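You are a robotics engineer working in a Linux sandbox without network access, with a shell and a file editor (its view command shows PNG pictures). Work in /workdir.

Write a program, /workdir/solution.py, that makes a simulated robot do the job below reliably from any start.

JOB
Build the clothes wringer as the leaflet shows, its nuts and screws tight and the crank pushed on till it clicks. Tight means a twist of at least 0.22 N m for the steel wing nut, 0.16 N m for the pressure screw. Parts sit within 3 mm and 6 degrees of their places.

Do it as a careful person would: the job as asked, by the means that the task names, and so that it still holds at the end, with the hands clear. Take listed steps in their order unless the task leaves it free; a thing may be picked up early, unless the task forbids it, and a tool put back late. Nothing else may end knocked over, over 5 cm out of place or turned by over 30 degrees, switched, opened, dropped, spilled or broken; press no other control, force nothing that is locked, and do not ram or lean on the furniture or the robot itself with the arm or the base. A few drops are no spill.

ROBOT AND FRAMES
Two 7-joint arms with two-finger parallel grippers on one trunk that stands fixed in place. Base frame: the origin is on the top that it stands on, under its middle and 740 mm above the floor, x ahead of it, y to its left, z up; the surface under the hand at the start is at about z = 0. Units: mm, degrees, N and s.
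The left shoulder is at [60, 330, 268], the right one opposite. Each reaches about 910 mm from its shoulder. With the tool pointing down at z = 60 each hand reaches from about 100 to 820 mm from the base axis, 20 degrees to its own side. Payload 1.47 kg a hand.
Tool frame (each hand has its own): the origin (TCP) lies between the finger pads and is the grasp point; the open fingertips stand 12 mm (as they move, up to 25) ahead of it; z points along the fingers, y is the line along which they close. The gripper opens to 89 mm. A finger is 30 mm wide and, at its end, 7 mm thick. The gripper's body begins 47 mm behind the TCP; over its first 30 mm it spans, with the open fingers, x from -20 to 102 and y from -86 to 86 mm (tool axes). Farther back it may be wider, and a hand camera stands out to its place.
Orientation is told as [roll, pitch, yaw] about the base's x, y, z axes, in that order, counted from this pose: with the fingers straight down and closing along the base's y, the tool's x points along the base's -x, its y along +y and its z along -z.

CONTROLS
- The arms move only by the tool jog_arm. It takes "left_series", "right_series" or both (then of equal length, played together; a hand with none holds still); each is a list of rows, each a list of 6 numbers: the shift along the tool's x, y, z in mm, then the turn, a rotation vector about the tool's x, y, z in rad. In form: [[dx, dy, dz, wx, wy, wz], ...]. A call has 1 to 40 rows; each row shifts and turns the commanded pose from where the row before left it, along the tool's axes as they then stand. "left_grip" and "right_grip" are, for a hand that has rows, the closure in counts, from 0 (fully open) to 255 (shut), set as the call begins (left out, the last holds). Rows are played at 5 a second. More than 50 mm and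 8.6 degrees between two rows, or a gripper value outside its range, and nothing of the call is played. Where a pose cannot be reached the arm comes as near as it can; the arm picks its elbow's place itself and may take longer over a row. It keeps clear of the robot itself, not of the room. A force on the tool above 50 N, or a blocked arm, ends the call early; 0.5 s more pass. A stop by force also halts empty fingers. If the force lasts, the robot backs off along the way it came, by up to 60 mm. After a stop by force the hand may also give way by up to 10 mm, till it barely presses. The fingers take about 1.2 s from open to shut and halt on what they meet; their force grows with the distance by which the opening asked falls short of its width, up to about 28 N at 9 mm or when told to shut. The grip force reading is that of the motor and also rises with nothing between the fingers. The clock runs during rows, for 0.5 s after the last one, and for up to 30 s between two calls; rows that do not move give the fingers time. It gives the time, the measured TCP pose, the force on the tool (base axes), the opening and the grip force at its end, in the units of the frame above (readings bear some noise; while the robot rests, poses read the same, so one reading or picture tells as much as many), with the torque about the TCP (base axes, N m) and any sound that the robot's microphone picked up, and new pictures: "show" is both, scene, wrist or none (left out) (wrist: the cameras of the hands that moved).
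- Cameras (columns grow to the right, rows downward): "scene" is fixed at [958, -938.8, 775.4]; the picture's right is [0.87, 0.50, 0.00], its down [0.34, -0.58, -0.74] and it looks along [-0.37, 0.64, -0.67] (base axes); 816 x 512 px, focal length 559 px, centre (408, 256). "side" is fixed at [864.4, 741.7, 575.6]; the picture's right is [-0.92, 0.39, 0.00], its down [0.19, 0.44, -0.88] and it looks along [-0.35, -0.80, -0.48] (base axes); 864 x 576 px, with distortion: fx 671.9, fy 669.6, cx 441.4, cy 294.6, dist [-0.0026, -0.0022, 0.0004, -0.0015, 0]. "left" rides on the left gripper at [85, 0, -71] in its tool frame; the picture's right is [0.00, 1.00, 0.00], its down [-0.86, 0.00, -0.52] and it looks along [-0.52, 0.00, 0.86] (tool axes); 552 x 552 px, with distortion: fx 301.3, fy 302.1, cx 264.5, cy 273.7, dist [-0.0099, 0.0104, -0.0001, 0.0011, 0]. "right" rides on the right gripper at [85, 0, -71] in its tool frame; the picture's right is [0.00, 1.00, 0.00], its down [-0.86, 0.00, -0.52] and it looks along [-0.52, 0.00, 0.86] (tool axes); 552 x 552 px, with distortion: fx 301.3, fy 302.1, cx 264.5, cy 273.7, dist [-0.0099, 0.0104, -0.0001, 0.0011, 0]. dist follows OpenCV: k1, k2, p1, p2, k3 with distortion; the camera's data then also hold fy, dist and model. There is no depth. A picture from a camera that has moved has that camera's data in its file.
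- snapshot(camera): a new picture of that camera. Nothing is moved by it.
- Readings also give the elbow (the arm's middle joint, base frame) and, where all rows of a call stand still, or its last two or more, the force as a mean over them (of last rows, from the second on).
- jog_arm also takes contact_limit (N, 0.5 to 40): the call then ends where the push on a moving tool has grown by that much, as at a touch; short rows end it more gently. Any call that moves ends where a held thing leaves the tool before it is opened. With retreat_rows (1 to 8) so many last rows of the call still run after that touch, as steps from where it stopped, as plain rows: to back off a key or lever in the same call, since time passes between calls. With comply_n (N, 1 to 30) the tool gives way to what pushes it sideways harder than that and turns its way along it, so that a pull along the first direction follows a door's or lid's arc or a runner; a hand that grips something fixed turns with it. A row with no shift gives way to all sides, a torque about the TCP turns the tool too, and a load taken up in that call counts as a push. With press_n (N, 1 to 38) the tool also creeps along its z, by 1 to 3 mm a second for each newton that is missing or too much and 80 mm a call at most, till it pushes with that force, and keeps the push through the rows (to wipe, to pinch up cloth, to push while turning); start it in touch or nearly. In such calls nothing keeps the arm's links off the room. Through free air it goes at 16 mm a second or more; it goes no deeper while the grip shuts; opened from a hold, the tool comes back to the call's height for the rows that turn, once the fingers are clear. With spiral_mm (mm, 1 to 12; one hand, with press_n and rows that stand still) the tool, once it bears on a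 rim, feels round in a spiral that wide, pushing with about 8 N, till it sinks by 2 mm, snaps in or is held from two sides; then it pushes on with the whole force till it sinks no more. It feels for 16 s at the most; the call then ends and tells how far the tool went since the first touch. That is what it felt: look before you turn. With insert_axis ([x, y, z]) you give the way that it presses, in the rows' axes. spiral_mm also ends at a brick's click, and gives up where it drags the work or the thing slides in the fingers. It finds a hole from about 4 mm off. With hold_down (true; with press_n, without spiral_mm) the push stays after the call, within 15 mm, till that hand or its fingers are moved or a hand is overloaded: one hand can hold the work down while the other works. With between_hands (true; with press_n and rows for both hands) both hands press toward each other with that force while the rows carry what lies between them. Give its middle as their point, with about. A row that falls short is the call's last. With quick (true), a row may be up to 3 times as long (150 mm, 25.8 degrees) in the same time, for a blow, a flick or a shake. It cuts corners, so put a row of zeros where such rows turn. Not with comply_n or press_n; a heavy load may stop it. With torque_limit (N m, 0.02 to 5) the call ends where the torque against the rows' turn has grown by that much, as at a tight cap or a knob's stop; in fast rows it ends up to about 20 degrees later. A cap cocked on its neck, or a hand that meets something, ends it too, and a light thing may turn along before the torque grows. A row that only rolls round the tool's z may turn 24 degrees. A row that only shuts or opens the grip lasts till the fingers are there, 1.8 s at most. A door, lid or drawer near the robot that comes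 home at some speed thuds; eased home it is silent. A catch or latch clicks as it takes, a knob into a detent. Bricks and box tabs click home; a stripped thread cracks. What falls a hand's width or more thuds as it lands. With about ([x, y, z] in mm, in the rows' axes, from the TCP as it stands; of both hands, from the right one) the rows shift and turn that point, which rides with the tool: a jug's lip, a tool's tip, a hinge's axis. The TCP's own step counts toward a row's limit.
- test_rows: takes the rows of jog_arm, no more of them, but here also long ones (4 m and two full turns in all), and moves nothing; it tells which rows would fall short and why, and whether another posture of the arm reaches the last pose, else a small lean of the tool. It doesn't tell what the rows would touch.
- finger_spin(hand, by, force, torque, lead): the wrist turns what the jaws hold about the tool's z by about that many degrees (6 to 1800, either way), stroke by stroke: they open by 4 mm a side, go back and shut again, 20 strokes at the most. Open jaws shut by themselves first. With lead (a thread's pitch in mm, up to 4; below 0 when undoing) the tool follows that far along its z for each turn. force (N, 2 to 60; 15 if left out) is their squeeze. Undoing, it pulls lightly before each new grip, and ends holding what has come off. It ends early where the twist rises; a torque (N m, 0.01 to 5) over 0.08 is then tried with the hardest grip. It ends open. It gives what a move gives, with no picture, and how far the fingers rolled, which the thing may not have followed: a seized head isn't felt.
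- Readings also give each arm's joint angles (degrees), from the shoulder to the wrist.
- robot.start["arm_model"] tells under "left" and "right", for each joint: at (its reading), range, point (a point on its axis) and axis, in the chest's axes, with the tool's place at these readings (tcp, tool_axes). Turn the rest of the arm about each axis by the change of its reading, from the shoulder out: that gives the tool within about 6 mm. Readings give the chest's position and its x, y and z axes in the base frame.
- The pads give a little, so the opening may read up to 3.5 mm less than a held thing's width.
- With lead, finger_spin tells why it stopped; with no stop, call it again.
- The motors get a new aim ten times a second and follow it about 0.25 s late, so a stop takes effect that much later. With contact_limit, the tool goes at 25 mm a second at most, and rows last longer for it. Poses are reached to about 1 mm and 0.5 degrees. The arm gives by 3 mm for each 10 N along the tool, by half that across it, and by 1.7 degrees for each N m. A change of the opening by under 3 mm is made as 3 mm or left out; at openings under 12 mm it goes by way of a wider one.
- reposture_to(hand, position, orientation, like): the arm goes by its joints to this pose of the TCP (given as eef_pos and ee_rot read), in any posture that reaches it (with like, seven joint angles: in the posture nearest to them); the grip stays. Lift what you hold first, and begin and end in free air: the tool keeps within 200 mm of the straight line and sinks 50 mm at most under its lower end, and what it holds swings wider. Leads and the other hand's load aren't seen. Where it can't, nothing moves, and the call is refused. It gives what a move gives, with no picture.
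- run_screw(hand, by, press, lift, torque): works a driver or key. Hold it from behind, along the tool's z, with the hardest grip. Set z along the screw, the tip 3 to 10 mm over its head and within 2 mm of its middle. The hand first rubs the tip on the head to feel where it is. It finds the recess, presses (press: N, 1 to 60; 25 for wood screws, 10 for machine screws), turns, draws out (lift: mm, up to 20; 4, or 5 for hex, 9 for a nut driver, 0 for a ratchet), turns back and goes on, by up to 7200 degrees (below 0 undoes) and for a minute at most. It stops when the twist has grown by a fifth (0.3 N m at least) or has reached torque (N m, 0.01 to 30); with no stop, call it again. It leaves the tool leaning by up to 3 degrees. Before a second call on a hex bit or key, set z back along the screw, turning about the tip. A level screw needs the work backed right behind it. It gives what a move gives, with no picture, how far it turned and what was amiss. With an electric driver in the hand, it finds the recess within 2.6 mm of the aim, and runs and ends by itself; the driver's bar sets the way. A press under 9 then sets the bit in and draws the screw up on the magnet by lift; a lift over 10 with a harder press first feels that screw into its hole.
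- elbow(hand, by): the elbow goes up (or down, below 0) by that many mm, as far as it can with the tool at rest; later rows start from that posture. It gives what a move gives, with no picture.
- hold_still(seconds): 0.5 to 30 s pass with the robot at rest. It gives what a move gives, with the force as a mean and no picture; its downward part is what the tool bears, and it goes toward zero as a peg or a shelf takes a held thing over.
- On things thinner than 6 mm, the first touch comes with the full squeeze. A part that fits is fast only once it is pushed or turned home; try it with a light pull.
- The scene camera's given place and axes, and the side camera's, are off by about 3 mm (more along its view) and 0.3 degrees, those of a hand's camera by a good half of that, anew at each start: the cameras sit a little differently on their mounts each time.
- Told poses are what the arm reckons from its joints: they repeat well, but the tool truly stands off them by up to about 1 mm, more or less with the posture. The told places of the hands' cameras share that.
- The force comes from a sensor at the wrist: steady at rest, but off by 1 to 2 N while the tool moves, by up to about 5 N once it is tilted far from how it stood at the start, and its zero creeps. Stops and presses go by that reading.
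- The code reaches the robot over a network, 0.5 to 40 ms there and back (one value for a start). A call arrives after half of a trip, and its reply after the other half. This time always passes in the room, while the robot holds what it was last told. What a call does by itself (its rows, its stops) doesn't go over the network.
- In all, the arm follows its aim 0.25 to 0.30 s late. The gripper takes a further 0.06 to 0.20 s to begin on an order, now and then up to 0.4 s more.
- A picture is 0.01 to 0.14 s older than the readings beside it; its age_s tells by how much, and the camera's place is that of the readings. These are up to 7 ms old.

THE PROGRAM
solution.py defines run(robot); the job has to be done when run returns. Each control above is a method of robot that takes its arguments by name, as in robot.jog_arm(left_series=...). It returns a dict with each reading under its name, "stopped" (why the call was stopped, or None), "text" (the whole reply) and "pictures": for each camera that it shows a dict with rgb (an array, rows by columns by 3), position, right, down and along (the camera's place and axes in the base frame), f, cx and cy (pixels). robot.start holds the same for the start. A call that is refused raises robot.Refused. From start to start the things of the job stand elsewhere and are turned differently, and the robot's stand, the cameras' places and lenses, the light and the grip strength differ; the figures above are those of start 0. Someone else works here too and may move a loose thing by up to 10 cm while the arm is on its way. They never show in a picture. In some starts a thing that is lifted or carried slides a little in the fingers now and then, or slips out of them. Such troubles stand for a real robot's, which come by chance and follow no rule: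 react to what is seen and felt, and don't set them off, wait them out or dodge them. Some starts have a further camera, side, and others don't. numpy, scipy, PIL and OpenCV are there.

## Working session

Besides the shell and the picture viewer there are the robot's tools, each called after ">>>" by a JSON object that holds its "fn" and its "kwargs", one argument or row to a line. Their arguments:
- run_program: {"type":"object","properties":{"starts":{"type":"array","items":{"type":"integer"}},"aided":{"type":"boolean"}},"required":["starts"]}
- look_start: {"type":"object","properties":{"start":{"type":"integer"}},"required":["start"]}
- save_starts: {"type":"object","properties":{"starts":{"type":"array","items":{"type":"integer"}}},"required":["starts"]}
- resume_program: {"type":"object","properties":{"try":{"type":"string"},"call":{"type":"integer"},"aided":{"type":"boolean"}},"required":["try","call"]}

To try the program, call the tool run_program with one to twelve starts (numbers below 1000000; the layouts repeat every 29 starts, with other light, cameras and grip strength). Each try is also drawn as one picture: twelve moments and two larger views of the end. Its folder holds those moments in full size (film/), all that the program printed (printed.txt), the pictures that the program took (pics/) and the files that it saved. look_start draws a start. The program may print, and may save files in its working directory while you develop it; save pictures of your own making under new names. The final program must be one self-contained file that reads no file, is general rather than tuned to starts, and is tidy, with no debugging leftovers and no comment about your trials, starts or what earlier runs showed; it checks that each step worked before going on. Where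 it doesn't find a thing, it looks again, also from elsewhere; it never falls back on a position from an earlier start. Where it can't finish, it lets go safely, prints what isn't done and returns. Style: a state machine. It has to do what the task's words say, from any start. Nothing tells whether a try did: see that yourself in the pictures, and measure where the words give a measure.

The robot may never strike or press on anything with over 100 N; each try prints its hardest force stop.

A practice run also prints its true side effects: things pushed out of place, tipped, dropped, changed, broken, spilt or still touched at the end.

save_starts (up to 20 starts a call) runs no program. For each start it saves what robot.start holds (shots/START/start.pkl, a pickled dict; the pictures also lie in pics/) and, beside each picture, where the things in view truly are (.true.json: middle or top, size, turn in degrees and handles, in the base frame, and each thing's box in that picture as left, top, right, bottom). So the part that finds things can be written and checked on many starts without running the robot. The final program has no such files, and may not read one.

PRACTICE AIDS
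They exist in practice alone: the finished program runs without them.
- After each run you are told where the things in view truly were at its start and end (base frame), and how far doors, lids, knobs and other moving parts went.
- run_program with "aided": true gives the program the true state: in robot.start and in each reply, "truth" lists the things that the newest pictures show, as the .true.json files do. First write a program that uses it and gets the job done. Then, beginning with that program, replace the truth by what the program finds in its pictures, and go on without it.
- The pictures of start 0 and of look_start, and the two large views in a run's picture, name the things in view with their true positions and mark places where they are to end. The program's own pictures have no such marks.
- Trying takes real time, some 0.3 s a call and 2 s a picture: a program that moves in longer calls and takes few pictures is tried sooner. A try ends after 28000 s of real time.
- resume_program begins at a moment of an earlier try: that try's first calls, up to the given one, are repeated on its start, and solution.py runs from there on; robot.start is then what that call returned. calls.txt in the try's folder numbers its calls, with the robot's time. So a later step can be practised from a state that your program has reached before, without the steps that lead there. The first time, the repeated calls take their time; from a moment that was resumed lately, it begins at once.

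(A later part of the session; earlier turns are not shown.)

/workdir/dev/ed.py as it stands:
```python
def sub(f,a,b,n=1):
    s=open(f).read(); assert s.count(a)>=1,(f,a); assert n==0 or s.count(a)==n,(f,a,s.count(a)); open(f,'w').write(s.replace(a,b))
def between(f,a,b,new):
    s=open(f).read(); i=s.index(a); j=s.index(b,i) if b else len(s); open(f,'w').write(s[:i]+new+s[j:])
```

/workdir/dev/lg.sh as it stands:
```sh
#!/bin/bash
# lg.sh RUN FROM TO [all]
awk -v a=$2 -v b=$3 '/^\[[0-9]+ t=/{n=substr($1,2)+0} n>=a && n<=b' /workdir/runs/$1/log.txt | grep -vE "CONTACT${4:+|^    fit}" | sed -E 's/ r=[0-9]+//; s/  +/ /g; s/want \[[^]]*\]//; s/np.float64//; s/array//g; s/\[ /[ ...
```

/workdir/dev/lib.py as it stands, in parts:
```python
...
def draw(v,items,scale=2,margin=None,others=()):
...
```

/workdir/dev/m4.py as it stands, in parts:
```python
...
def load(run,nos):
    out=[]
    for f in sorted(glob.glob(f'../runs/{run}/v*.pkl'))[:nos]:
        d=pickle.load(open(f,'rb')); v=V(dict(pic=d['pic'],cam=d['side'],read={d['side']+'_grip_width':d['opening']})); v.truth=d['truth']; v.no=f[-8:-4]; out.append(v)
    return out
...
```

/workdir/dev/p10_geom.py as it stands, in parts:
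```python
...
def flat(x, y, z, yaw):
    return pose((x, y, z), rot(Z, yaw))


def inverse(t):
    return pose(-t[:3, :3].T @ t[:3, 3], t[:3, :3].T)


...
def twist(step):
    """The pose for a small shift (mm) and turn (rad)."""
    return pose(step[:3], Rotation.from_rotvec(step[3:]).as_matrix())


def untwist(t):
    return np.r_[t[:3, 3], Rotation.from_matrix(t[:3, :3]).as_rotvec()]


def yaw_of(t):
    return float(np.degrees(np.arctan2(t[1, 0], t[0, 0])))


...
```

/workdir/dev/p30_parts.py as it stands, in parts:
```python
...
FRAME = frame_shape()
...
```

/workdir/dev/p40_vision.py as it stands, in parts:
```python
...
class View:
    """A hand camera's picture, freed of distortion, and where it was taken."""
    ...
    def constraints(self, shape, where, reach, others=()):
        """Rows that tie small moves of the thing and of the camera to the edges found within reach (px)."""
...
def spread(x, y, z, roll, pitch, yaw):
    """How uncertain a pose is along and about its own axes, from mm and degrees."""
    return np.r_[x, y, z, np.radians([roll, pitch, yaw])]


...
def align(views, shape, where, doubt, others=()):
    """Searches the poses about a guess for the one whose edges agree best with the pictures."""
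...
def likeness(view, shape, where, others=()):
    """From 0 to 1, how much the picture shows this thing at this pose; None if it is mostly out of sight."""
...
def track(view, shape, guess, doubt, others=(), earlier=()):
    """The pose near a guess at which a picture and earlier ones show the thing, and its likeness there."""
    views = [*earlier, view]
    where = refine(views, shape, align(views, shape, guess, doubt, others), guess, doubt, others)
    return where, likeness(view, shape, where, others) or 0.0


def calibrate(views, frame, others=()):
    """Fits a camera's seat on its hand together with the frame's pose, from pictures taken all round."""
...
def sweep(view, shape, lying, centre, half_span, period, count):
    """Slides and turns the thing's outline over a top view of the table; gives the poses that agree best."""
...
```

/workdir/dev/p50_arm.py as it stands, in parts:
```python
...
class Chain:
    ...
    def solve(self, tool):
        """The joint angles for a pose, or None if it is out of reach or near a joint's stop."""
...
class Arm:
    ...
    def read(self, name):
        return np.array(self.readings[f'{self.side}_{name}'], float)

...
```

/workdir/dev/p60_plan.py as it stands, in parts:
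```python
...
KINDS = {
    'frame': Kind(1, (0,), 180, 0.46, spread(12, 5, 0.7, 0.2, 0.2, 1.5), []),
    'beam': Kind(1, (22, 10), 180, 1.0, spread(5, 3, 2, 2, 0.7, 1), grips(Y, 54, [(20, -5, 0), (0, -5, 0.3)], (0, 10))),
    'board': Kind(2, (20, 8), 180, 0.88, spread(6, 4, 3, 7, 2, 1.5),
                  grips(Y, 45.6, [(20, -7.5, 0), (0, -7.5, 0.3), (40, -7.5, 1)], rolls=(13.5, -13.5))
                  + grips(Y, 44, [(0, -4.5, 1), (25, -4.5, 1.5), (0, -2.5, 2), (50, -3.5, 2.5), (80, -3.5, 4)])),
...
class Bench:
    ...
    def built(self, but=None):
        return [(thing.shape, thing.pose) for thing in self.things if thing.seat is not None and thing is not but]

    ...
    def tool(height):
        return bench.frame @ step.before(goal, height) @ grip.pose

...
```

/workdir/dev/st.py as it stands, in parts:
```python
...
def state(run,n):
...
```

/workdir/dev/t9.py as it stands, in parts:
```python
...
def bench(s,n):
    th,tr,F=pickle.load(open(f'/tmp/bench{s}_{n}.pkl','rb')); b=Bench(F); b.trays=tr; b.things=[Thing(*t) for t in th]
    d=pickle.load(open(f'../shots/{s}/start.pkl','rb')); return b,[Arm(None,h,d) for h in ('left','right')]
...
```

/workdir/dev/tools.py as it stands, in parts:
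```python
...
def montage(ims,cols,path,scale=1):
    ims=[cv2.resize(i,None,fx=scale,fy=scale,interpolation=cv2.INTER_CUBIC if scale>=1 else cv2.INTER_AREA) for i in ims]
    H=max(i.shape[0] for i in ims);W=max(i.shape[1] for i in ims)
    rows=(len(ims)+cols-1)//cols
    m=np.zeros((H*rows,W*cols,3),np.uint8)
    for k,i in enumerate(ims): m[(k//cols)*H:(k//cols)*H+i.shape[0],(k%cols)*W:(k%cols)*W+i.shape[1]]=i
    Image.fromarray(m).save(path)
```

```bash
cd /workdir/dev; cat > t54.py <<'E'
from lib import *
from st import *
import re,sys
run=sys.argv[1]
L=open(f'/workdir/runs/{run}/log.txt').read()
n=int(re.findall(r'\[(\d+) t=\d+ r=\d+\] choose',L)[0]); j=state(run,n)
nos=sorted(int(f[-8:-4]) for f in glob.glob(f'/workdir/runs/{run}/v*.pkl') if int(f[-8:-4])<=n)
ims=[]
for k,no in enumerate(nos):
    d=pickle.load(open(f'/workdir/runs/{run}/v{no:04d}.pkl','rb')); a=getattr(j,d['side'])
    v=View(d['pic'],d['opening'],a.mount,a.shift)
    print(no,d['side'],v.tool[:3,3],[ (t['centre'],t['yaw']) for t in d['truth'] or [] if t['name']=='wringer frame'], d['pic'].get('age_s'))
    if k in (0,1,2,3,5,6,7): ims.append(draw(v,[(FRAME,j.bench.frame)],1))
montage(ims,4,'/workdir/pics/m.png')
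E
python t54.py 019_start18
```

```text
6 right [ 479.67 -151.68  349.87] [([462.0, -197.0, 104.0], 93.0)] 0.032
9 left [ 459.5  -115.21  295.55] [([462.0, -197.0, 104.0], 93.0)] 0.038
11 left [ 459.6  -115.58  295.05] [([462.0, -197.0, 104.0], 93.0)] 0.037
14 left [ 459.4  -115.25  295.71] [([462.0, -197.0, 104.0], 93.0)] 0.043
16 left [505.2  131.03 261.06] [([462.0, -197.0, 104.0], 93.0)] 0.023
19 right [ 458.89 -287.74  294.73] [([462.0, -197.0, 104.0], 93.0)] 0.015
21 right [ 458.61 -287.29  294.58] [([462.0, -197.0, 104.0], 93.0)] 0.037
23 right [ 458.8  -288.07  294.91] [([462.0, -197.0, 104.0], 93.0)] 0.027
25 right [ 610.1  -200.34  240.03] [([462.0, -197.0, 104.0], 93.0)] 0.018
27 right [ 504.67 -529.86  260.61] [([462.0, -197.0, 104.0], 93.0)] 0.023
```

View /workdir/pics/m.png

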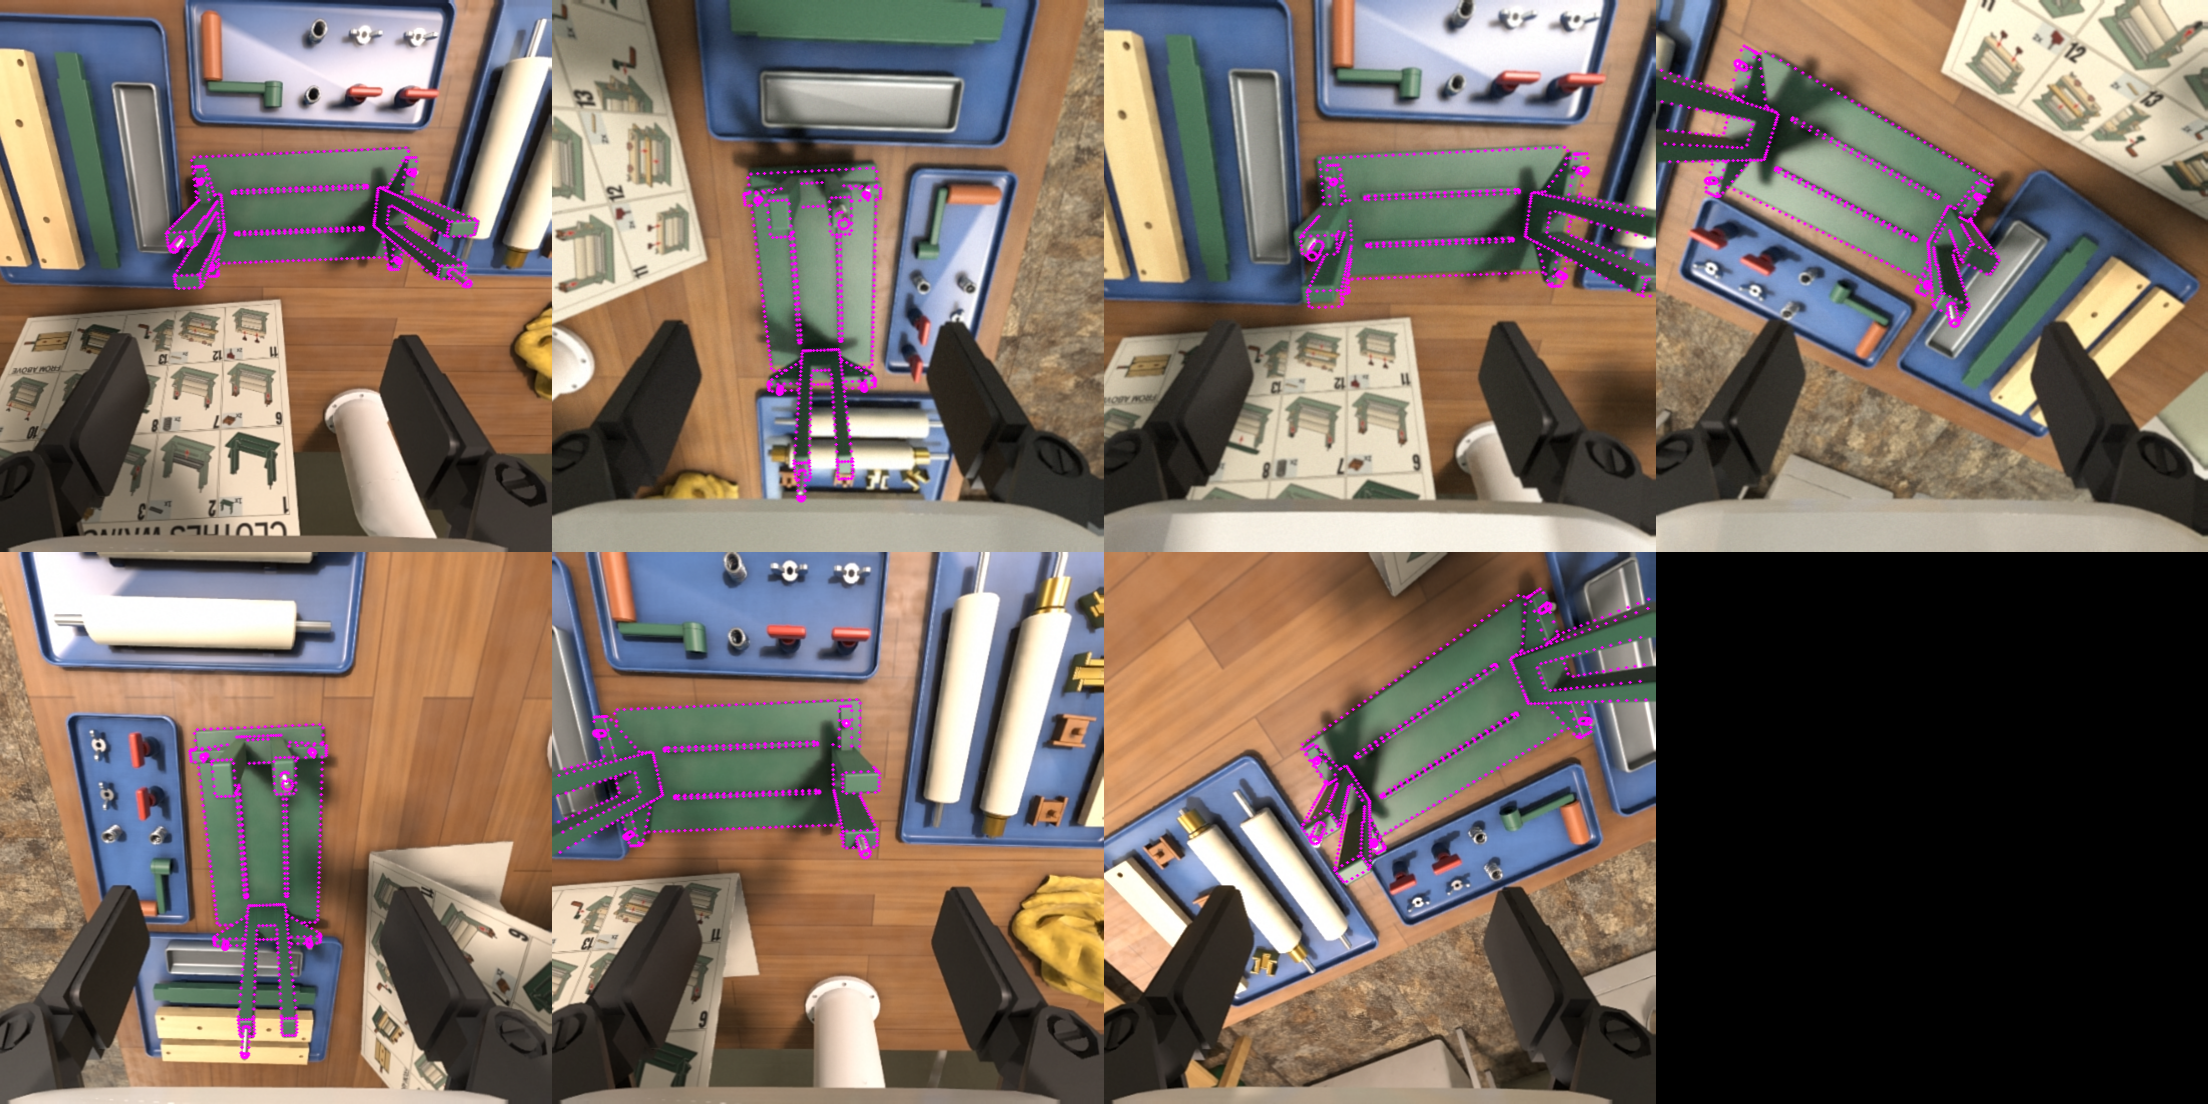

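```bash
cd /workdir/dev; cat > t55.py <<'E'
from lib import *
from st import *
import re,sys
def cal2(views, frame, others=()):
    frame = align(views, FRAME, frame, spread(4, 4, 0.7, 0.1, 0.1, 0.7), others)
    return calibrate(views, frame, others)
runs=sorted(glob.glob('/workdir/runs/01[69]_start*'))[int(sys.argv[1])::2]
rng=np.random.default_rng(0)
for run in runs:
    run=os.path.basename(run); L=open(f'/workdir/runs/{run}/log.txt').read()
    n=int(re.findall(r'\[(\d+) t=\d+ r=\d+\] survey',L)[0]); j=state(run,n)
    nos=sorted(int(f[-8:-4]) for f in glob.glob(f'/workdir/runs/{run}/v*.pkl') if int(f[-8:-4])>n)
    for side,ks in (('left',(0,1,2)),('right',(4,5,6))):
        vs=[]
        for k in ks:
            d=pickle.load(open(f'/workdir/runs/{run}/v{nos[k]:04d}.pkl','rb')); assert d['side']==side
            vs.append(View(d['pic'],d['opening'],np.eye(4),np.eye(4)))
        out=[]
        for f,pert in ((calibrate,0),(cal2,0),(cal2,1),(cal2,1)):
            for v in vs: v.pose=v.told
            g=j.bench.frame@flat(*(rng.normal(size=2)*4*pert),0,rng.normal()*.7*pert)
            t=time.time(); m,fr=f(vs,g)
            out.append('%s %.2f'%((fr[:3,3]-j.bench.frame[:3,3]).round(1),np.mean([likeness(v,FRAME,fr) for v in vs])))
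        print(run[4:],side[0],' | '.join(out),'%.1fs'%(time.time()-t),flush=True)
E
(python t55.py 0 > /tmp/a0 &  python t55.py 1 > /tmp/a1; wait); cat /tmp/a0 /tmp/a1 | sed 's/  */ /g'
```

```text
start0 l [-0.6 0.9 -0.2] 0.55 | [-0.6 0.9 -0.2] 0.55 | [-0.6 0.9 -0.2] 0.55 | [-0.6 0.9 -0.2] 0.55 0.8s
start0 r [-1.4 0.9 -0.3] 0.52 | [-1.5 1.1 -0.3] 0.52 | [-1.5 1.1 -0.3] 0.52 | [-1.5 1.1 -0.3] 0.52 0.7s
start14 l [-1.5 -0.5 -0. ] 0.55 | [-1.5 -0.5 -0. ] 0.55 | [-1.5 -0.5 -0. ] 0.55 | [-1.5 -0.5 -0. ] 0.55 0.8s
start14 r [-1.2 0.7 -0.2] 0.51 | [-1.2 0.7 -0.2] 0.51 | [-1.2 0.7 -0.2] 0.51 | [-1.2 0.7 -0.2] 0.51 0.9s
start23 l [ 2. -0.6 -0.9] 0.48 | [ 3.3 -0.5 -0.8] 0.55 | [ 3.3 -0.5 -0.8] 0.55 | [ 3.3 -0.5 -0.8] 0.55 1.2s
start23 r [ 0.6 -0.4 -0.9] 0.35 | [ 2.3 -1.1 -0.9] 0.48 | [ 1.4 -0.8 -0.9] 0.44 | [ 3.3 -3.3 -1. ] 0.28 1.0s
start3 l [0.9 0.1 0.4] 0.50 | [0.9 0.1 0.4] 0.50 | [0.9 0.1 0.4] 0.50 | [0.9 0.1 0.4] 0.50 1.0s
start3 r [ 1.1 -0.7 0.4] 0.51 | [ 1.2 -0.8 0.4] 0.51 | [ 1.1 -0.8 0.4] 0.51 | [ 1.2 -0.8 0.4] 0.51 0.7s
start5 l [-0.2 -2. 0.9] 0.42 | [ 0. -3.1 1. ] 0.56 | [ 0. -3.1 1. ] 0.55 | [ 0. -3.1 1. ] 0.56 0.8s
start5 r [ 0.6 -1.6 0.9] 0.53 | [ 0.6 -1.8 0.8] 0.53 | [ 0.6 -1.9 0.8] 0.53 | [ 0.6 -1.8 0.9] 0.53 0.8s
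start8 l [ 0.7 -0.5 0.5] 0.54 | [ 0.7 -0.5 0.5] 0.54 | [ 0.7 -0.5 0.5] 0.54 | [ 0.7 -0.5 0.5] 0.54 1.0s
start8 r [-0.9 0.2 0.3] 0.55 | [-0.9 0.2 0.3] 0.55 | [-0.9 0.2 0.3] 0.55 | [-0.9 0.2 0.3] 0.55 0.9s
start11 l [0.6 3. 0.8] 0.44 | [0.8 3.9 0.8] 0.46 | [0.8 3.9 0.8] 0.46 | [0.8 3.9 0.8] 0.46 1.0s
start11 r [-0.9 2.2 0.7] 0.56 | [-0.9 2.2 0.7] 0.56 | [-0.9 2.2 0.7] 0.56 | [-0.9 2.2 0.7] 0.56 0.9s
start13 l [-1. -1.2 -0.2] 0.54 | [-1. -1.3 -0.2] 0.53 | [-0.7 -1.1 -0.1] 0.52 | [-1. -1.3 -0.2] 0.53 0.7s
start13 r [-0.9 -0.7 -0.2] 0.53 | [-0.9 -0.7 -0.2] 0.54 | [-0.9 -0.7 -0.2] 0.54 | [-0.9 -0.7 -0.2] 0.54 1.1s
start18 l [ 0.9 1.4 -0.6] 0.21 | [ 1.8 4.2 -0.7] 0.46 | [ 2.1 4.7 -0.7] 0.47 | [ 2.2 4.8 -0.7] 0.47 1.0s
start18 r [ 1.4 2. -0.6] 0.34 | [ 1.8 3.7 -0.5] 0.44 | [ 1.9 3.5 -0.5] 0.46 | [ 2.1 3.4 -0.5] 0.48 1.4s
start20 l [ 0.8 -1. -1.3] 0.49 | [ 0.8 -1. -1.3] 0.49 | [ 0.8 -1. -1.3] 0.49 | [ 0.8 -1. -1.3] 0.49 0.7s
start20 r [ 0.7 -0.1 -1.1] 0.38 | [ 1.8 -0.5 -1.1] 0.47 | [ 2.1 -0.7 -1.1] 0.49 | [ 1.8 -0.7 -1.1] 0.47 0.8s
start24 l [1.3 0.4 0.8] 0.51 | [1.4 0.4 0.8] 0.52 | [1.5 0.4 0.8] 0.52 | [1.5 0.4 0.8] 0.52 0.9s
start24 r [ 0.8 -0.4 0.7] 0.54 | [ 0.8 -0.4 0.7] 0.54 | [ 0.8 -0.5 0.7] 0.54 | [ 0.8 -0.4 0.7] 0.54 1.1s
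start27 l [0.5 0.9 1.2] 0.48 | [1.5 1.3 1.2] 0.49 | [1.9 2.1 1.2] 0.38 | [1.4 1.1 1.2] 0.50 0.9s
start27 r [0.7 1.1 1.1] 0.43 | [0.7 1.2 1.1] 0.43 | [0.6 1.1 1.1] 0.43 | [0.8 1.4 1.1] 0.46 0.9s
start1 l [ 1. 2.4 -0.3] 0.55 | [ 1. 2.5 -0.3] 0.55 | [ 1. 2.5 -0.3] 0.55 | [ 1. 2.5 -0.3] 0.55 0.9s
start1 r [ 0.7 1.9 -0.3] 0.55 | [ 0.7 2. -0.3] 0.55 | [ 0.7 2. -0.3] 0.55 | [ 0.7 2. -0.3] 0.55 1.0s
start2 l [-1.9 -0.7 -1.1] 0.51 | [-2.1 -0.6 -1.1] 0.50 | [-2. -0.7 -1.1] 0.51 | [-2. -0.7 -1.1] 0.51 0.9s
start2 r [-0.9 -0.9 -1.1] 0.52 | [-0.9 -0.9 -1.1] 0.52 | [-0.9 -0.9 -1.1] 0.52 | [-0.9 -0.9 -1.1] 0.52 0.7s
start26 l [ 0.1 -1.3 -0. ] 0.38 | [ 0.9 -1.4 -0. ] 0.35 | [-0.4 -1.7 -0. ] 0.35 | [ 0.2 -1.8 -0. ] 0.42 0.6s
start26 r [ 0.5 -1.5 0. ] 0.41 | [ 0.4 -3.8 0. ] 0.40 | [ 0.7 -1.9 0. ] 0.46 | [ 0.4 -4. 0. ] 0.37 1.0s
start4 l [ 1.3 1.9 -1.4] 0.50 | [ 1.3 2. -1.4] 0.50 | [ 1.3 2. -1.4] 0.50 | [ 1.3 2. -1.4] 0.51 1.0s
start4 r [ 1.1 2. -1.3] 0.51 | [ 1.3 2. -1.3] 0.51 | [ 1.2 2. -1.3] 0.51 | [ 1.3 2. -1.3] 0.51 0.9s
start7 l [1.3 0.2 1. ] 0.52 | [1.4 0.2 1. ] 0.52 | [1.4 0.2 1. ] 0.52 | [1.4 0.2 1. ] 0.52 0.8s
start7 r [0.8 0.4 0.8] 0.49 | [0.9 0.4 0.8] 0.50 | [0.9 0.4 0.8] 0.50 | [0.9 0.4 0.8] 0.50 1.0s
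start9 l [ 0.4 -1.4 -1. ] 0.54 | [ 0.4 -1.5 -1. ] 0.54 | [ 0.4 -1.5 -1. ] 0.54 | [ 0.4 -1.5 -1. ] 0.54 1.1s
start9 r [-0.5 -1. -0.9] 0.54 | [-0.5 -1.1 -0.9] 0.54 | [-0.5 -1.1 -1. ] 0.54 | [-0.5 -1.1 -1. ] 0.54 0.9s
start12 l [ 1.7 0.2 -0.7] 0.47 | [ 2.3 0.3 -0.7] 0.52 | [ 2.3 0.4 -0.7] 0.52 | [ 2.7 0.2 -0.7] 0.49 0.9s
start12 r [ 1.3 0.9 -0.5] 0.48 | [ 1.8 0.7 -0.5] 0.51 | [ 1.8 0.7 -0.5] 0.51 | [ 1.8 0.7 -0.5] 0.51 0.9s
start17 l [ 0.2 2.3 -0.2] 0.51 | [ 0.4 2.9 -0.2] 0.46 | [ 0.9 4. -0.2] 0.37 | [ 0.3 2.3 -0.2] 0.51 0.9s
start17 r [-0.3 1. -0.3] 0.52 | [-0.3 1. -0.3] 0.52 | [-0.3 1. -0.3] 0.52 | [-0.3 1. -0.3] 0.52 0.8s
start19 l [ 0.3 1.4 -1.4] 0.53 | [ 0.3 1.5 -1.4] 0.53 | [ 0.3 1.5 -1.4] 0.53 | [ 0.3 1.5 -1.4] 0.53 1.1s
start19 r [ 0.2 -0.1 -1.4] 0.55 | [ 0.2 -0.1 -1.4] 0.55 | [ 0.2 -0.1 -1.4] 0.55 | [ 0.2 -0.2 -1.4] 0.55 0.9s
start21 l [-1.8 0.4 -0.7] 0.50 | [-1.8 0.4 -0.7] 0.50 | [-1.8 0.4 -0.7] 0.50 | [-1.8 0.4 -0.7] 0.50 1.1s
start21 r [-1.4 1.6 -0.6] 0.55 | [-1.5 1.7 -0.6] 0.55 | [-1.4 1.6 -0.6] 0.55 | [-1.5 1.6 -0.6] 0.55 0.8s
start25 l [ 1.1 0.1 -0.2] 0.54 | [ 1.1 0.1 -0.2] 0.54 | [ 1.1 0.1 -0.2] 0.54 | [ 1.1 0.1 -0.2] 0.54 0.8s
start25 r [ 0.7 -0.9 -0.2] 0.55 | [ 0.7 -1. -0.2] 0.56 | [ 0.7 -1. -0.2] 0.56 | [ 0.7 -1. -0.2] 0.56 1.1s
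start28 l [-1.9 -0.7 -1.1] 0.54 | [-2. -0.8 -1.1] 0.54 | [-2. -0.7 -1.1] 0.54 | [-2. -0.8 -1.1] 0.54 1.0s
start28 r [-0.2 -0.3 -1.1] 0.53 | [-0.2 -0.3 -1.1] 0.54 | [-0.2 -0.3 -1.1] 0.53 | [-0.2 -0.3 -1.1] 0.53 0.8s
```

```bash
cd /workdir/dev; cat > t55.py <<'E'
from lib import *
from st import *
import re,sys
def cal3(views, frame, others=()):
    mount, level = np.zeros(6), flat(*frame[:2, 3], 0, yaw_of(frame))
    doubt = np.r_[spread(20, 20, 0.4, 0.1, 0.1, 5), spread(1.5, 1.5, 2.2, 0.2, 0.2, 0.2)]
    seen = [track(view, FRAME, level, spread(4, 4, 2, 0.2, 0.2, 0.7), others)[0] for view in views]
    for reach in (2, 3, 2.5, 2, 2, 1.5, 1.5, 1.5):
        normal, right = np.diag(doubt ** -2.0), -np.r_[untwist(inverse(level) @ frame), mount] / doubt ** 2
        for view, where in zip(views, seen):
            rows, offsets = view.constraints(FRAME, where, reach, others)
            offsets = offsets + rows[:, :6] @ untwist(inverse(frame) @ where)
            normal, right = normal + rows.T @ rows, right + rows.T @ offsets
        step = np.linalg.solve(normal, right)
        frame, mount = frame @ twist(step[:6]), mount + step[6:]
        seen = [frame] * len(views)
        for view in views:
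            view.pose = view.told @ twist(mount)
    return twist(mount), frame
runs=sorted(glob.glob('/workdir/runs/01[69]_start*'))[int(sys.argv[1])::2]
rng=np.random.default_rng(0)
for run in runs:
    run=os.path.basename(run); L=open(f'/workdir/runs/{run}/log.txt').read()
    n=int(re.findall(r'\[(\d+) t=\d+ r=\d+\] survey',L)[0]); j=state(run,n)
    nos=sorted(int(f[-8:-4]) for f in glob.glob(f'/workdir/runs/{run}/v*.pkl') if int(f[-8:-4])>n)
    for side,ks in (('left',(0,1,2)),('right',(4,5,6))):
        vs=[]
        for k in ks:
            d=pickle.load(open(f'/workdir/runs/{run}/v{nos[k]:04d}.pkl','rb')); assert d['side']==side
            vs.append(View(d['pic'],d['opening'],np.eye(4),np.eye(4)))
        out=[]
        for f,pert in ((cal3,0),(cal3,1),(cal3,1)):
            for v in vs: v.pose=v.told
            g=j.bench.frame@flat(*(rng.normal(size=2)*3*pert),0,rng.normal()*.5*pert)
            t=time.time(); m,fr=f(vs,g)
            out.append('%s %.2f'%((fr[:2,3]-j.bench.frame[:2,3]).round(1),np.mean([likeness(v,FRAME,fr) for v in vs])))
        print(run[9:],side[0],' | '.join(out),m[:3,3].round(1),flush=True)
E
(python t55.py 0 > /tmp/a0 &  python t55.py 1 > /tmp/a1; wait); cat /tmp/a0 /tmp/a1 | sed 's/  */ /g'
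```

```text
0 l [-0.6 0.9] 0.55 | [-0.6 0.9] 0.55 | [-0.6 0.9] 0.55 [0.2 0.8 2.4]
0 r [-1.5 0.9] 0.52 | [-1.5 0.9] 0.52 | [-1.5 0.9] 0.52 [-1.1 1.3 1.1]
14 l [-1.5 -0.5] 0.55 | [-1.5 -0.5] 0.55 | [-1.5 -0.5] 0.55 [-0.6 0.2 4.5]
14 r [-1.2 0.7] 0.51 | [-1.2 0.7] 0.51 | [-1.2 0.7] 0.51 [ 0. 1. -0.3]
23 l [ 3.3 -0.5] 0.55 | [ 3.3 -0.5] 0.55 | [ 3.3 -0.5] 0.55 [ 0.2 -1.5 3.8]
23 r [ 2.3 -1.2] 0.48 | [ 2.3 -1.2] 0.48 | [ 2.3 -1.2] 0.48 [ 1. -1.3 0.8]
3 l [0.9 0.1] 0.50 | [0.9 0.1] 0.50 | [0.9 0.1] 0.50 [ 0.4 0.5 -0.9]
3 r [ 1.1 -0.8] 0.51 | [ 1.1 -0.8] 0.51 | [ 1.1 -0.8] 0.51 [ 0.9 0. -2.6]
5 l [ 0. -3.1] 0.56 | [ 0. -3.1] 0.56 | [ 0. -3.1] 0.56 [ 0.9 -1. 0.5]
5 r [ 0.6 -1.8] 0.53 | [ 0.6 -1.8] 0.53 | [ 0.6 -1.8] 0.53 [ 1.7 -0.1 -3.1]
8 l [ 0.7 -0.5] 0.54 | [ 0.7 -0.5] 0.54 | [ 0.7 -0.5] 0.54 [0.2 0.4 3.5]
8 r [-0.9 0.2] 0.55 | [-0.9 0.2] 0.55 | [-0.9 0.2] 0.55 [ 0.1 1.1 -0.6]
11 l [0.8 3.9] 0.46 | [0.8 3.9] 0.46 | [0.8 3.9] 0.46 [ 0.2 0. -1. ]
11 r [-0.9 2.2] 0.56 | [-0.9 2.2] 0.56 | [-0.9 2.2] 0.56 [-0.9 1.3 -3. ]
13 l [-1. -1.3] 0.54 | [-1. -1.3] 0.54 | [-1. -1.3] 0.54 [-2.1 0.5 -0.3]
13 r [-0.9 -0.7] 0.53 | [-0.9 -0.8] 0.54 | [-0.9 -0.7] 0.53 [ 1.2 0.8 -0.3]
18 l [2. 4.7] 0.46 | [2. 4.7] 0.46 | [2. 4.7] 0.47 [0.8 1.8 0.8]
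18 r [2.7 3.2] 0.51 | [2.7 3.2] 0.51 | [2.7 3.2] 0.51 [ 0.1 -1.8 2. ]
20 l [ 0.8 -1. ] 0.49 | [ 0.8 -1. ] 0.49 | [ 0.7 -1. ] 0.49 [-1.8 1.1 -1.7]
20 r [ 2.2 -1.1] 0.51 | [ 2.2 -1.1] 0.51 | [ 2.2 -1.1] 0.51 [ 2.2 -1.3 2.2]
24 l [1.5 0.4] 0.52 | [1.5 0.4] 0.52 | [1.5 0.4] 0.52 [-0.8 -0.5 -0.8]
24 r [ 0.8 -0.4] 0.54 | [ 0.8 -0.4] 0.54 | [ 0.8 -0.4] 0.54 [ 1.3 1. -3.2]
27 l [1.4 1. ] 0.51 | [1.4 1. ] 0.51 | [1.4 1. ] 0.51 [-1. -1.1 -0.2]
27 r [1.9 1.7] 0.55 | [1.9 1.7] 0.55 | [1.9 1.7] 0.55 [-1.5 0. -4.3]
1 l [1. 2.5] 0.55 | [1. 2.5] 0.55 | [1. 2.5] 0.55 [0.2 0.5 0.8]
1 r [0.7 2. ] 0.55 | [0.7 2. ] 0.55 | [0.7 2. ] 0.55 [-1.4 -0.6 -0.2]
2 l [-1.9 -0.8] 0.51 | [-1.9 -0.8] 0.51 | [-1.9 -0.8] 0.51 [ 1.6 -1. 0.1]
2 r [-0.9 -0.9] 0.52 | [-0.9 -0.9] 0.52 | [-0.9 -0.9] 0.52 [0.3 0.3 1.6]
26 l [ 1.5 -1.7] 0.49 | [ 1.5 -1.7] 0.49 | [ 1.5 -1.7] 0.49 [-0.6 -1.1 -3.3]
26 r [ 0.4 -2.6] 0.52 | [ 0.4 -2.6] 0.52 | [ 0.4 -2.6] 0.52 [ 2.2 -0.3 -0.8]
4 l [1.3 2. ] 0.51 | [1.3 2. ] 0.51 | [1.3 2. ] 0.51 [-0.7 0.3 -0.7]
4 r [1.5 1.9] 0.51 | [1.5 1.9] 0.51 | [1.5 1.9] 0.51 [-0.6 -0.4 1.4]
7 l [1.4 0.2] 0.52 | [1.4 0.2] 0.52 | [1.4 0.2] 0.52 [-0.7 0.1 3.1]
7 r [0.9 0.4] 0.49 | [0.9 0.4] 0.49 | [0.9 0.4] 0.49 [ 0.9 1. -2.7]
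9 l [ 0.4 -1.5] 0.54 | [ 0.3 -1.5] 0.53 | [ 0.4 -1.5] 0.54 [0.8 0.2 1.4]
9 r [-0.5 -1.1] 0.54 | [-0.5 -1.1] 0.54 | [-0.5 -1.1] 0.54 [-0. 0.6 1.9]
12 l [2.2 0.3] 0.52 | [2.2 0.3] 0.52 | [2.2 0.3] 0.52 [-0.9 2.2 0.6]
12 r [1.9 0.7] 0.51 | [1.9 0.7] 0.51 | [1.9 0.7] 0.51 [-0.7 -1.2 3.2]
17 l [0.3 2.3] 0.51 | [0.3 2.3] 0.51 | [0.3 2.3] 0.51 [-1.3 -0.9 -1.7]
17 r [-0.3 1. ] 0.52 | [-0.3 1. ] 0.52 | [-0.3 1. ] 0.52 [-0.2 1.4 -0.7]
19 l [0.3 1.5] 0.53 | [0.3 1.5] 0.53 | [0.3 1.5] 0.53 [ 0.2 -0.5 0.2]
19 r [ 0.2 -0.2] 0.55 | [ 0.2 -0.2] 0.55 | [ 0.2 -0.2] 0.55 [0.5 0.2 1.4]
21 l [-1.8 0.3] 0.50 | [-1.8 0.3] 0.50 | [-1.8 0.3] 0.50 [ 0.8 1.7 -1.5]
21 r [-1.5 1.7] 0.55 | [-1.5 1.7] 0.55 | [-1.5 1.7] 0.55 [-0.3 1.4 1.1]
25 l [1.1 0.1] 0.54 | [1.1 0.1] 0.54 | [1.1 0.1] 0.54 [-0.6 -1.3 -1.4]
25 r [ 0.7 -1. ] 0.55 | [ 0.7 -1. ] 0.55 | [ 0.7 -1. ] 0.55 [ 0.4 -0.3 0.2]
28 l [-2. -0.8] 0.54 | [-2. -0.8] 0.54 | [-2. -0.8] 0.54 [ 0. -0.6 -0.2]
28 r [-0.2 -0.3] 0.53 | [-0.2 -0.3] 0.53 | [-0.2 -0.3] 0.53 [-0.5 0.3 2.1]
```

```bash
cd /workdir/dev; cat t48.py; cat t41.py; cat t30.py; cat t39.py
```

```text
from lib import *
from st import *
import re
def balls(ch,q):
    T,ax,pts=ch.forward(np.array(q,float)); w=pts[5]
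    return w-np.array([(0,-10),(0,50),(55,58),(110,35),(172,0)])@ax[4:6]
def clr(j,B):
    a=min((sh.depth(apply(inverse(w),B)).min()-40,k) for k,(sh,w) in enumerate(j.bench.solids(j.thing)))
    foot=min(j.bench.frame[0,3]-110,340)
    n=unit([1.8,0,1]); lf=np.maximum((B-(foot,0,0))@n,B[:,2]-275)-40
    return np.round(a[0]),np.round(lf)
for s in (11,12,13,17,18,20,21,24,25,27,28):
    run=f'019_start{s}'; L=open(f'/workdir/runs/{run}/log.txt').read()
    n=int(re.findall(r'\[(\d+) t=\d+ r=\d+\] approach: crank \(',L)[-1])
    c=int(re.findall(r'\[(\d+) t=\d+ r=\d+\] carry: crank \(',L)[0])
    j=state(run,n); ch=j.right.chain
    tool=j.thing.pose@j.plan.grip.pose; q0=ch.solve(tool)
    qa=state(run,c).right.read('joint angles')
    ins=re.findall(r'\[(\d+) t=\d+ r=\d+\] insert: crank',L)
    put=j.bench.frame@j.step.before(j.plan.goal,18)@j.plan.grip.pose
    out=j.step.standoff(put)
    print(s,j.bench.frame[:2,3].round(),round(yaw_of(j.bench.frame)),'crank',apply(inverse(j.bench.frame),j.thing.pose[:3,3]).round(),round(yaw_of(j.thing.pose)),'take solve',clr(j,balls(ch,q0))[0],'lifted q3',qa[2],clr(j,balls(ch,qa))[0],'leant',L.count('forearm leant'),'| out',clr(j,balls(ch,ch.solve(out)))[1], ins and clr(j,balls(ch,state(run,int(ins[0])).right.read('joint angles')))[1])
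j=state('019_start27',613)
for q in ([-11.0, 35.7, 20.4, 108.3, 42.6, 39.8, 63.6],[-8.5, 29.4, 18.0, 112.2, 46.0, 40.4, 64.4],[-9.2, 28.5, 17.4, 109.4, 42.6, 46.5, 66.9],[-28.0, -37.3, 81.7, 153.6, -4.8, 7.3, 66.1]):
    B=balls(j.right.chain,q); print(clr(j,B),B.round().tolist())
j=state('019_start28',675); q=[-26.7, -34.4, 79.8, 154.0, -23.5, 7.5, 82.5];B=balls(j.right.chain,q); print(clr(j,B),B.round().tolist())
from lib import *
from st import *
import re,copy
for run in ('016_start14','016_start3','016_start9','016_start23','018_start4','018_start26','018_start6'):
    L=open(f'/workdir/runs/{run}/log.txt').read()
    n=int(re.findall(r'\[(\d+) t=\d+ r=\d+\] approach: crank \(',L)[-1])
    j=state(run,n); th=j.thing; j.bench.failed=[]
    out=[]
    for x in (171,168,166.5,165):
        st=copy.copy(STEPS[-1]); st.goals=[pose((x,0,110),rot(X,s-90)) for s in (0,8,16,24,32)]; st.rims=(181.6-x,)
        f=make_plan(j.bench,j.arms,[th],st)
        out.append(f and (f[1].arm.side,round(90-tilt_of(f[1].goal)),f[1].grip.pose[:3,3].round().tolist(),f[1].opening))
    print(run,out)
from st import *
import sys
def why(job,step,things):
    b=job.bench
    for th in things:
        print(th.kind,th.pose[:3,3],'yaw',round(yaw_of(th.pose)),'tilt',round(tilt_of(th.pose)),'frame',b.frame[:3,3],round(yaw_of(b.frame)))
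        for arm in job.arms:
            for g in KINDS[th.kind].grips:
                tool=th.pose@g.pose
                op=pick_opening(b,arm,th,g)
                ok=[i for i,goal in enumerate(step.goals) if release_height(b,arm,th,g,goal,step) is not None]
                trays=[(LARGE_TRAY if s else SMALL_TRAY,w) for s,w in b.trays.items()]
                h=hand_shape(int(max(13,g.width+6)))
                print(' ',arm.side,g.pose[:3,3],'reach',arm.chain.solve(tool) is not None,'wind',round(arm.chain.winding(tool)),'str',round(arm.chain.stretch(tool),2),'open',op,'cl tray %.1f'%clearance(h,tool,trays),'cl',[(o.kind,round(clearance(h,tool,[(o.shape,o.pose)]),1)) for o in b.things if o is not th and clearance(h,tool,[(o.shape,o.pose)])<3],'fr %.1f'%clearance(h,tool,[(FRAME,b.frame)]),'minz %.1f'%apply(tool,h.skin)[:,2].min(),'goals',ok)
if __name__=='__main__':
    job=state(sys.argv[1],int(sys.argv[2])); step=job.todo[0]; why(job,step,job.bench.loose(step.kind)); print(job.bench.trays.keys(),[t[:3,3] for t in job.bench.trays.values()])
from st import *
import sys
def desc(b,th,p): return f"{p.arm.side} g{p.grip.pose[:3,3].round()} c{p.grip.cost:.1f} op{p.opening:.0f} tip{tilt_of(p.goal):.0f} rel{p.release}"
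for r in sorted(glob.glob('/workdir/runs/016_start*'))[int(sys.argv[1])::2]:
    r=os.path.basename(r); ss=sorted(int(g[-8:-4]) for g in glob.glob(f'/workdir/runs/{r}/s*.pkl')); j=state(r,ss[4]); b=j.bench; b.failed=[]; t0=time.time()
    if any(t.seat is not None for t in b.things): print('built?')
    b.set_frame(flat(*b.frame[:2,3],0,yaw_of(b.frame)))
    for t in b.things:
        z=t.pose[2,3]; b.settle(t)
        if t.kind in('board','beam','bar') and abs(t.pose[2,3]-KINDS[t.kind].rests[0])>.3 or abs(t.pose[2,3]-KINDS[t.kind].rests[0])>.5: print('   odd',t.kind,t.pose[:3,3].round(1),round(z,1),round(tilt_of(t.pose),1))
    print(r); j.todo=list(STEPS); j.setbacks=0
    for _ in range(26):
        if not j.todo: break
        nx=j.choose()
        if nx!=j.approach: print('  NO PLAN',j.step.name); j.todo.pop(0); continue
        st,th,p=j.step,j.thing,j.plan
        if st.aslant or not st.lasting or p.grip.cost>.7 or p.opening<p.grip.width+13.9 and p.opening>13: print('  ',st.name,'' if st.lasting else 'DETOUR %s'%(b.frame@p.goal)[:3,3].round(),desc(b,th,p))
        if st.lasting:
            j.site=b.frame; th.pose=b.frame@p.goal; j.clicked=True; th.seat=j.seat(); b.set_frame(b.frame); j.todo.pop(0)
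        else: th.pose=b.frame@p.goal
    print('  ',round(time.time()-t0),'s')
```

```bash
cd /workdir/dev; python - <<'E'
from ed import *
between('p40_vision.py','def calibrate(','def sweep(','''def calibrate(views, frame, others=()):
    """Fits a camera's seat on its hand together with the frame's pose, from pictures taken all round."""
    mount, level = np.zeros(6), flat(*frame[:2, 3], 0, yaw_of(frame))
    doubt = np.r_[spread(20, 20, 0.4, 0.1, 0.1, 5), spread(1.5, 1.5, 2.2, 0.2, 0.2, 0.2)]
    for view in views:
        view.pose = view.told
    seen = [track(view, FRAME, level, spread(4, 4, 2, 0.2, 0.2, 0.7), others)[0] for view in views]
    for reach in (2, 3, 2.5, 2, 2, 1.5, 1.5, 1.5):
        normal, right = np.diag(doubt ** -2.0), -np.r_[untwist(inverse(level) @ frame), mount] / doubt ** 2
        for view, where in zip(views, seen):
            rows, offsets = view.constraints(FRAME, where, reach, others)
            offsets = offsets + rows[:, :6] @ untwist(inverse(frame) @ where)
            normal, right = normal + rows.T @ rows, right + rows.T @ offsets
        step = np.linalg.solve(normal, right)
        frame, mount = frame @ twist(step[:6]), mount + step[6:]
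        seen = [frame] * len(views)
        for view in views:
            view.pose = view.told @ twist(mount)
    return twist(mount), frame


''')
E
for r in 019_start20 019_start27; do grep -n "find_frame" /workdir/runs/$r/log.txt | head -5; done; ./lg.sh 019_start20 0 99999 | grep -A14 -m2 "find_frame" | tail -16
```

```text
2:[4 t=10 r=23] find_frame: drip pan 
1285:[1024 t=1814 r=7910] find_frame: crank 
1301:[1030 t=1826 r=7950] find_frame: crank 
1317:[1036 t=1836 r=7983] find_frame: crank 
1333:[1042 t=1846 r=8020] find_frame: crank 
2:[4 t=10 r=24] find_frame: drip pan 
859:[667 t=1405 r=6117] find_frame: crank 
878:[673 t=1417 r=6151] find_frame: crank 
897:[679 t=1428 r=6181] find_frame: crank 
916:[685 t=1437 r=6211] find_frame: crank 
--
[1024 t=1814] find_frame: crank 
 fit v1026 frame d [-6.38 1.28 0.16 -0. 0.02 1.79] like 0.05
 fit v1026 frame d [5.1 1.84 0.3 -0.03 0.08 -1.48] like 0.05
 fit v1026 frame d [-15.75 -1.33 0.02 0. 0.01 -1.57] like 0.03
 fit v1026 frame d [-6.06 2.63 -0.04 -0.04 -0.04 0.93] like 0.05
 fit v1028 frame d [21.11 1.12 -0.04 -0.03 -0.02 0.35] like 0.12
 fit v1028 frame d [19.98 0.9 -0.05 0. 0.02 -0.48] like 0.07
 fit v1028 frame d [18.25 -2.9 -0.04 0.01 0.04 0.53] like 0.06
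 fit v1028 frame d [17.64 12.16 -0.21 -0.06 -0.14 0.11] like 0.04
 fit v1030 frame d [-9.51 -3.57 -0.04 0.03 0. -1.76] like 0.05
 fit v1030 frame d [4.03 -7.25 0.12 0.02 -0.02 0.83] like 0.02
 fit v1030 frame d [-21.59 5.72 -0.06 0.01 -0.01 0.4] like 0.04
 fit v1030 frame d [9.19 -1.33 -0.03 0.01 0. -0.59] like 0.04
Setback: the frame is not to be seen
[1030 t=1826] recover: crank 
```

```bash
cd /workdir/dev; cat > t56.py <<'E'
from lib import *
from st import *
ims=[]
for run,n in (('019_start20',1024),('019_start27',667)):
    j=state(run,n); b=j.bench
    for no in (n+2,n+4,n+6):
        v=view(run,no)
        for pert in ((0,0,0),(10,-5,1.5),(-20,8,-2)):
            g=b.frame@flat(pert[0],pert[1],0,pert[2])
            others=[(t.shape,g@t.seat) for t in b.things if t.seat is not None]
            w,l=track(v,FRAME,g,KINDS['frame'].doubt,others)
            others=[(t.shape,w@t.seat) for t in b.things if t.seat is not None]
            print(run,no,pert,untwist(inverse(b.frame)@w)*[1,1,1,57,57,57],round(l,2),round(likeness(v,FRAME,w,others) or -1,2))
        ims.append(draw(v,[(FRAME,b.frame)],1,others=b.built()))
montage(ims,3,'/workdir/pics/m.png')
E
python t56.py
```

```text
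019_start20 1026 (0, 0, 0) [ 0.01 -0.29 -0.02 -0.09  0.03  0.22] 0.38 0.38
019_start20 1026 (10, -5, 1.5) [ 0.3  -0.15 -0.25 -0.09 -0.01  0.21] 0.29 0.37
019_start20 1026 (-20, 8, -2) [ 4.66  8.77 -0.36  0.18  0.01 -0.18] 0.17 0.34
019_start20 1028 (0, 0, 0) [0.01 1.03 0.17 0.07 0.06 0.42] 0.39 0.41
019_start20 1028 (10, -5, 1.5) [0.5  0.88 0.22 0.01 0.08 0.59] 0.36 0.42
019_start20 1028 (-20, 8, -2) [-0.21  1.49 -0.04  0.06  0.07 -0.05] 0.19 0.38
019_start20 1030 (0, 0, 0) [ 0.5  -1.28  0.27 -0.37  0.06  0.53] 0.45 0.35
019_start20 1030 (10, -5, 1.5) [-6.89  0.85  0.2   0.04 -0.1  -0.96] 0.11 0.28
019_start20 1030 (-20, 8, -2) [ 1.69 -1.81  0.2  -0.23 -0.06  0.34] 0.15 0.36
019_start27 669 (0, 0, 0) [ 2.58  6.2  -0.64 -0.01  0.   -1.26] 0.29 0.32
019_start27 669 (10, -5, 1.5) [ 3.3   2.39 -0.02 -0.13 -0.06  1.32] 0.16 0.36
019_start27 669 (-20, 8, -2) [ 3.09  6.58 -0.11  0.01  0.08 -0.95] 0.15 0.37
019_start27 671 (0, 0, 0) [-0.44  0.22 -0.07 -0.02  0.01 -0.22] 0.45 0.44
019_start27 671 (10, -5, 1.5) [-0.4   0.28 -0.01 -0.03  0.02 -0.15] 0.41 0.44
019_start27 671 (-20, 8, -2) [-0.55  0.28 -0.   -0.03 -0.04 -0.2 ] 0.23 0.45
019_start27 673 (0, 0, 0) [-5.94 -1.69  1.45 -0.09 -0.11  0.53] 0.18 -1
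019_start27 673 (10, -5, 1.5) [-5.7  -3.84  0.23 -0.02 -0.    0.01] 0.05 -1
019_start27 673 (-20, 8, -2) [-4.31  1.47  0.01 -0.08  0.   -0.83] 0.09 0.25
```

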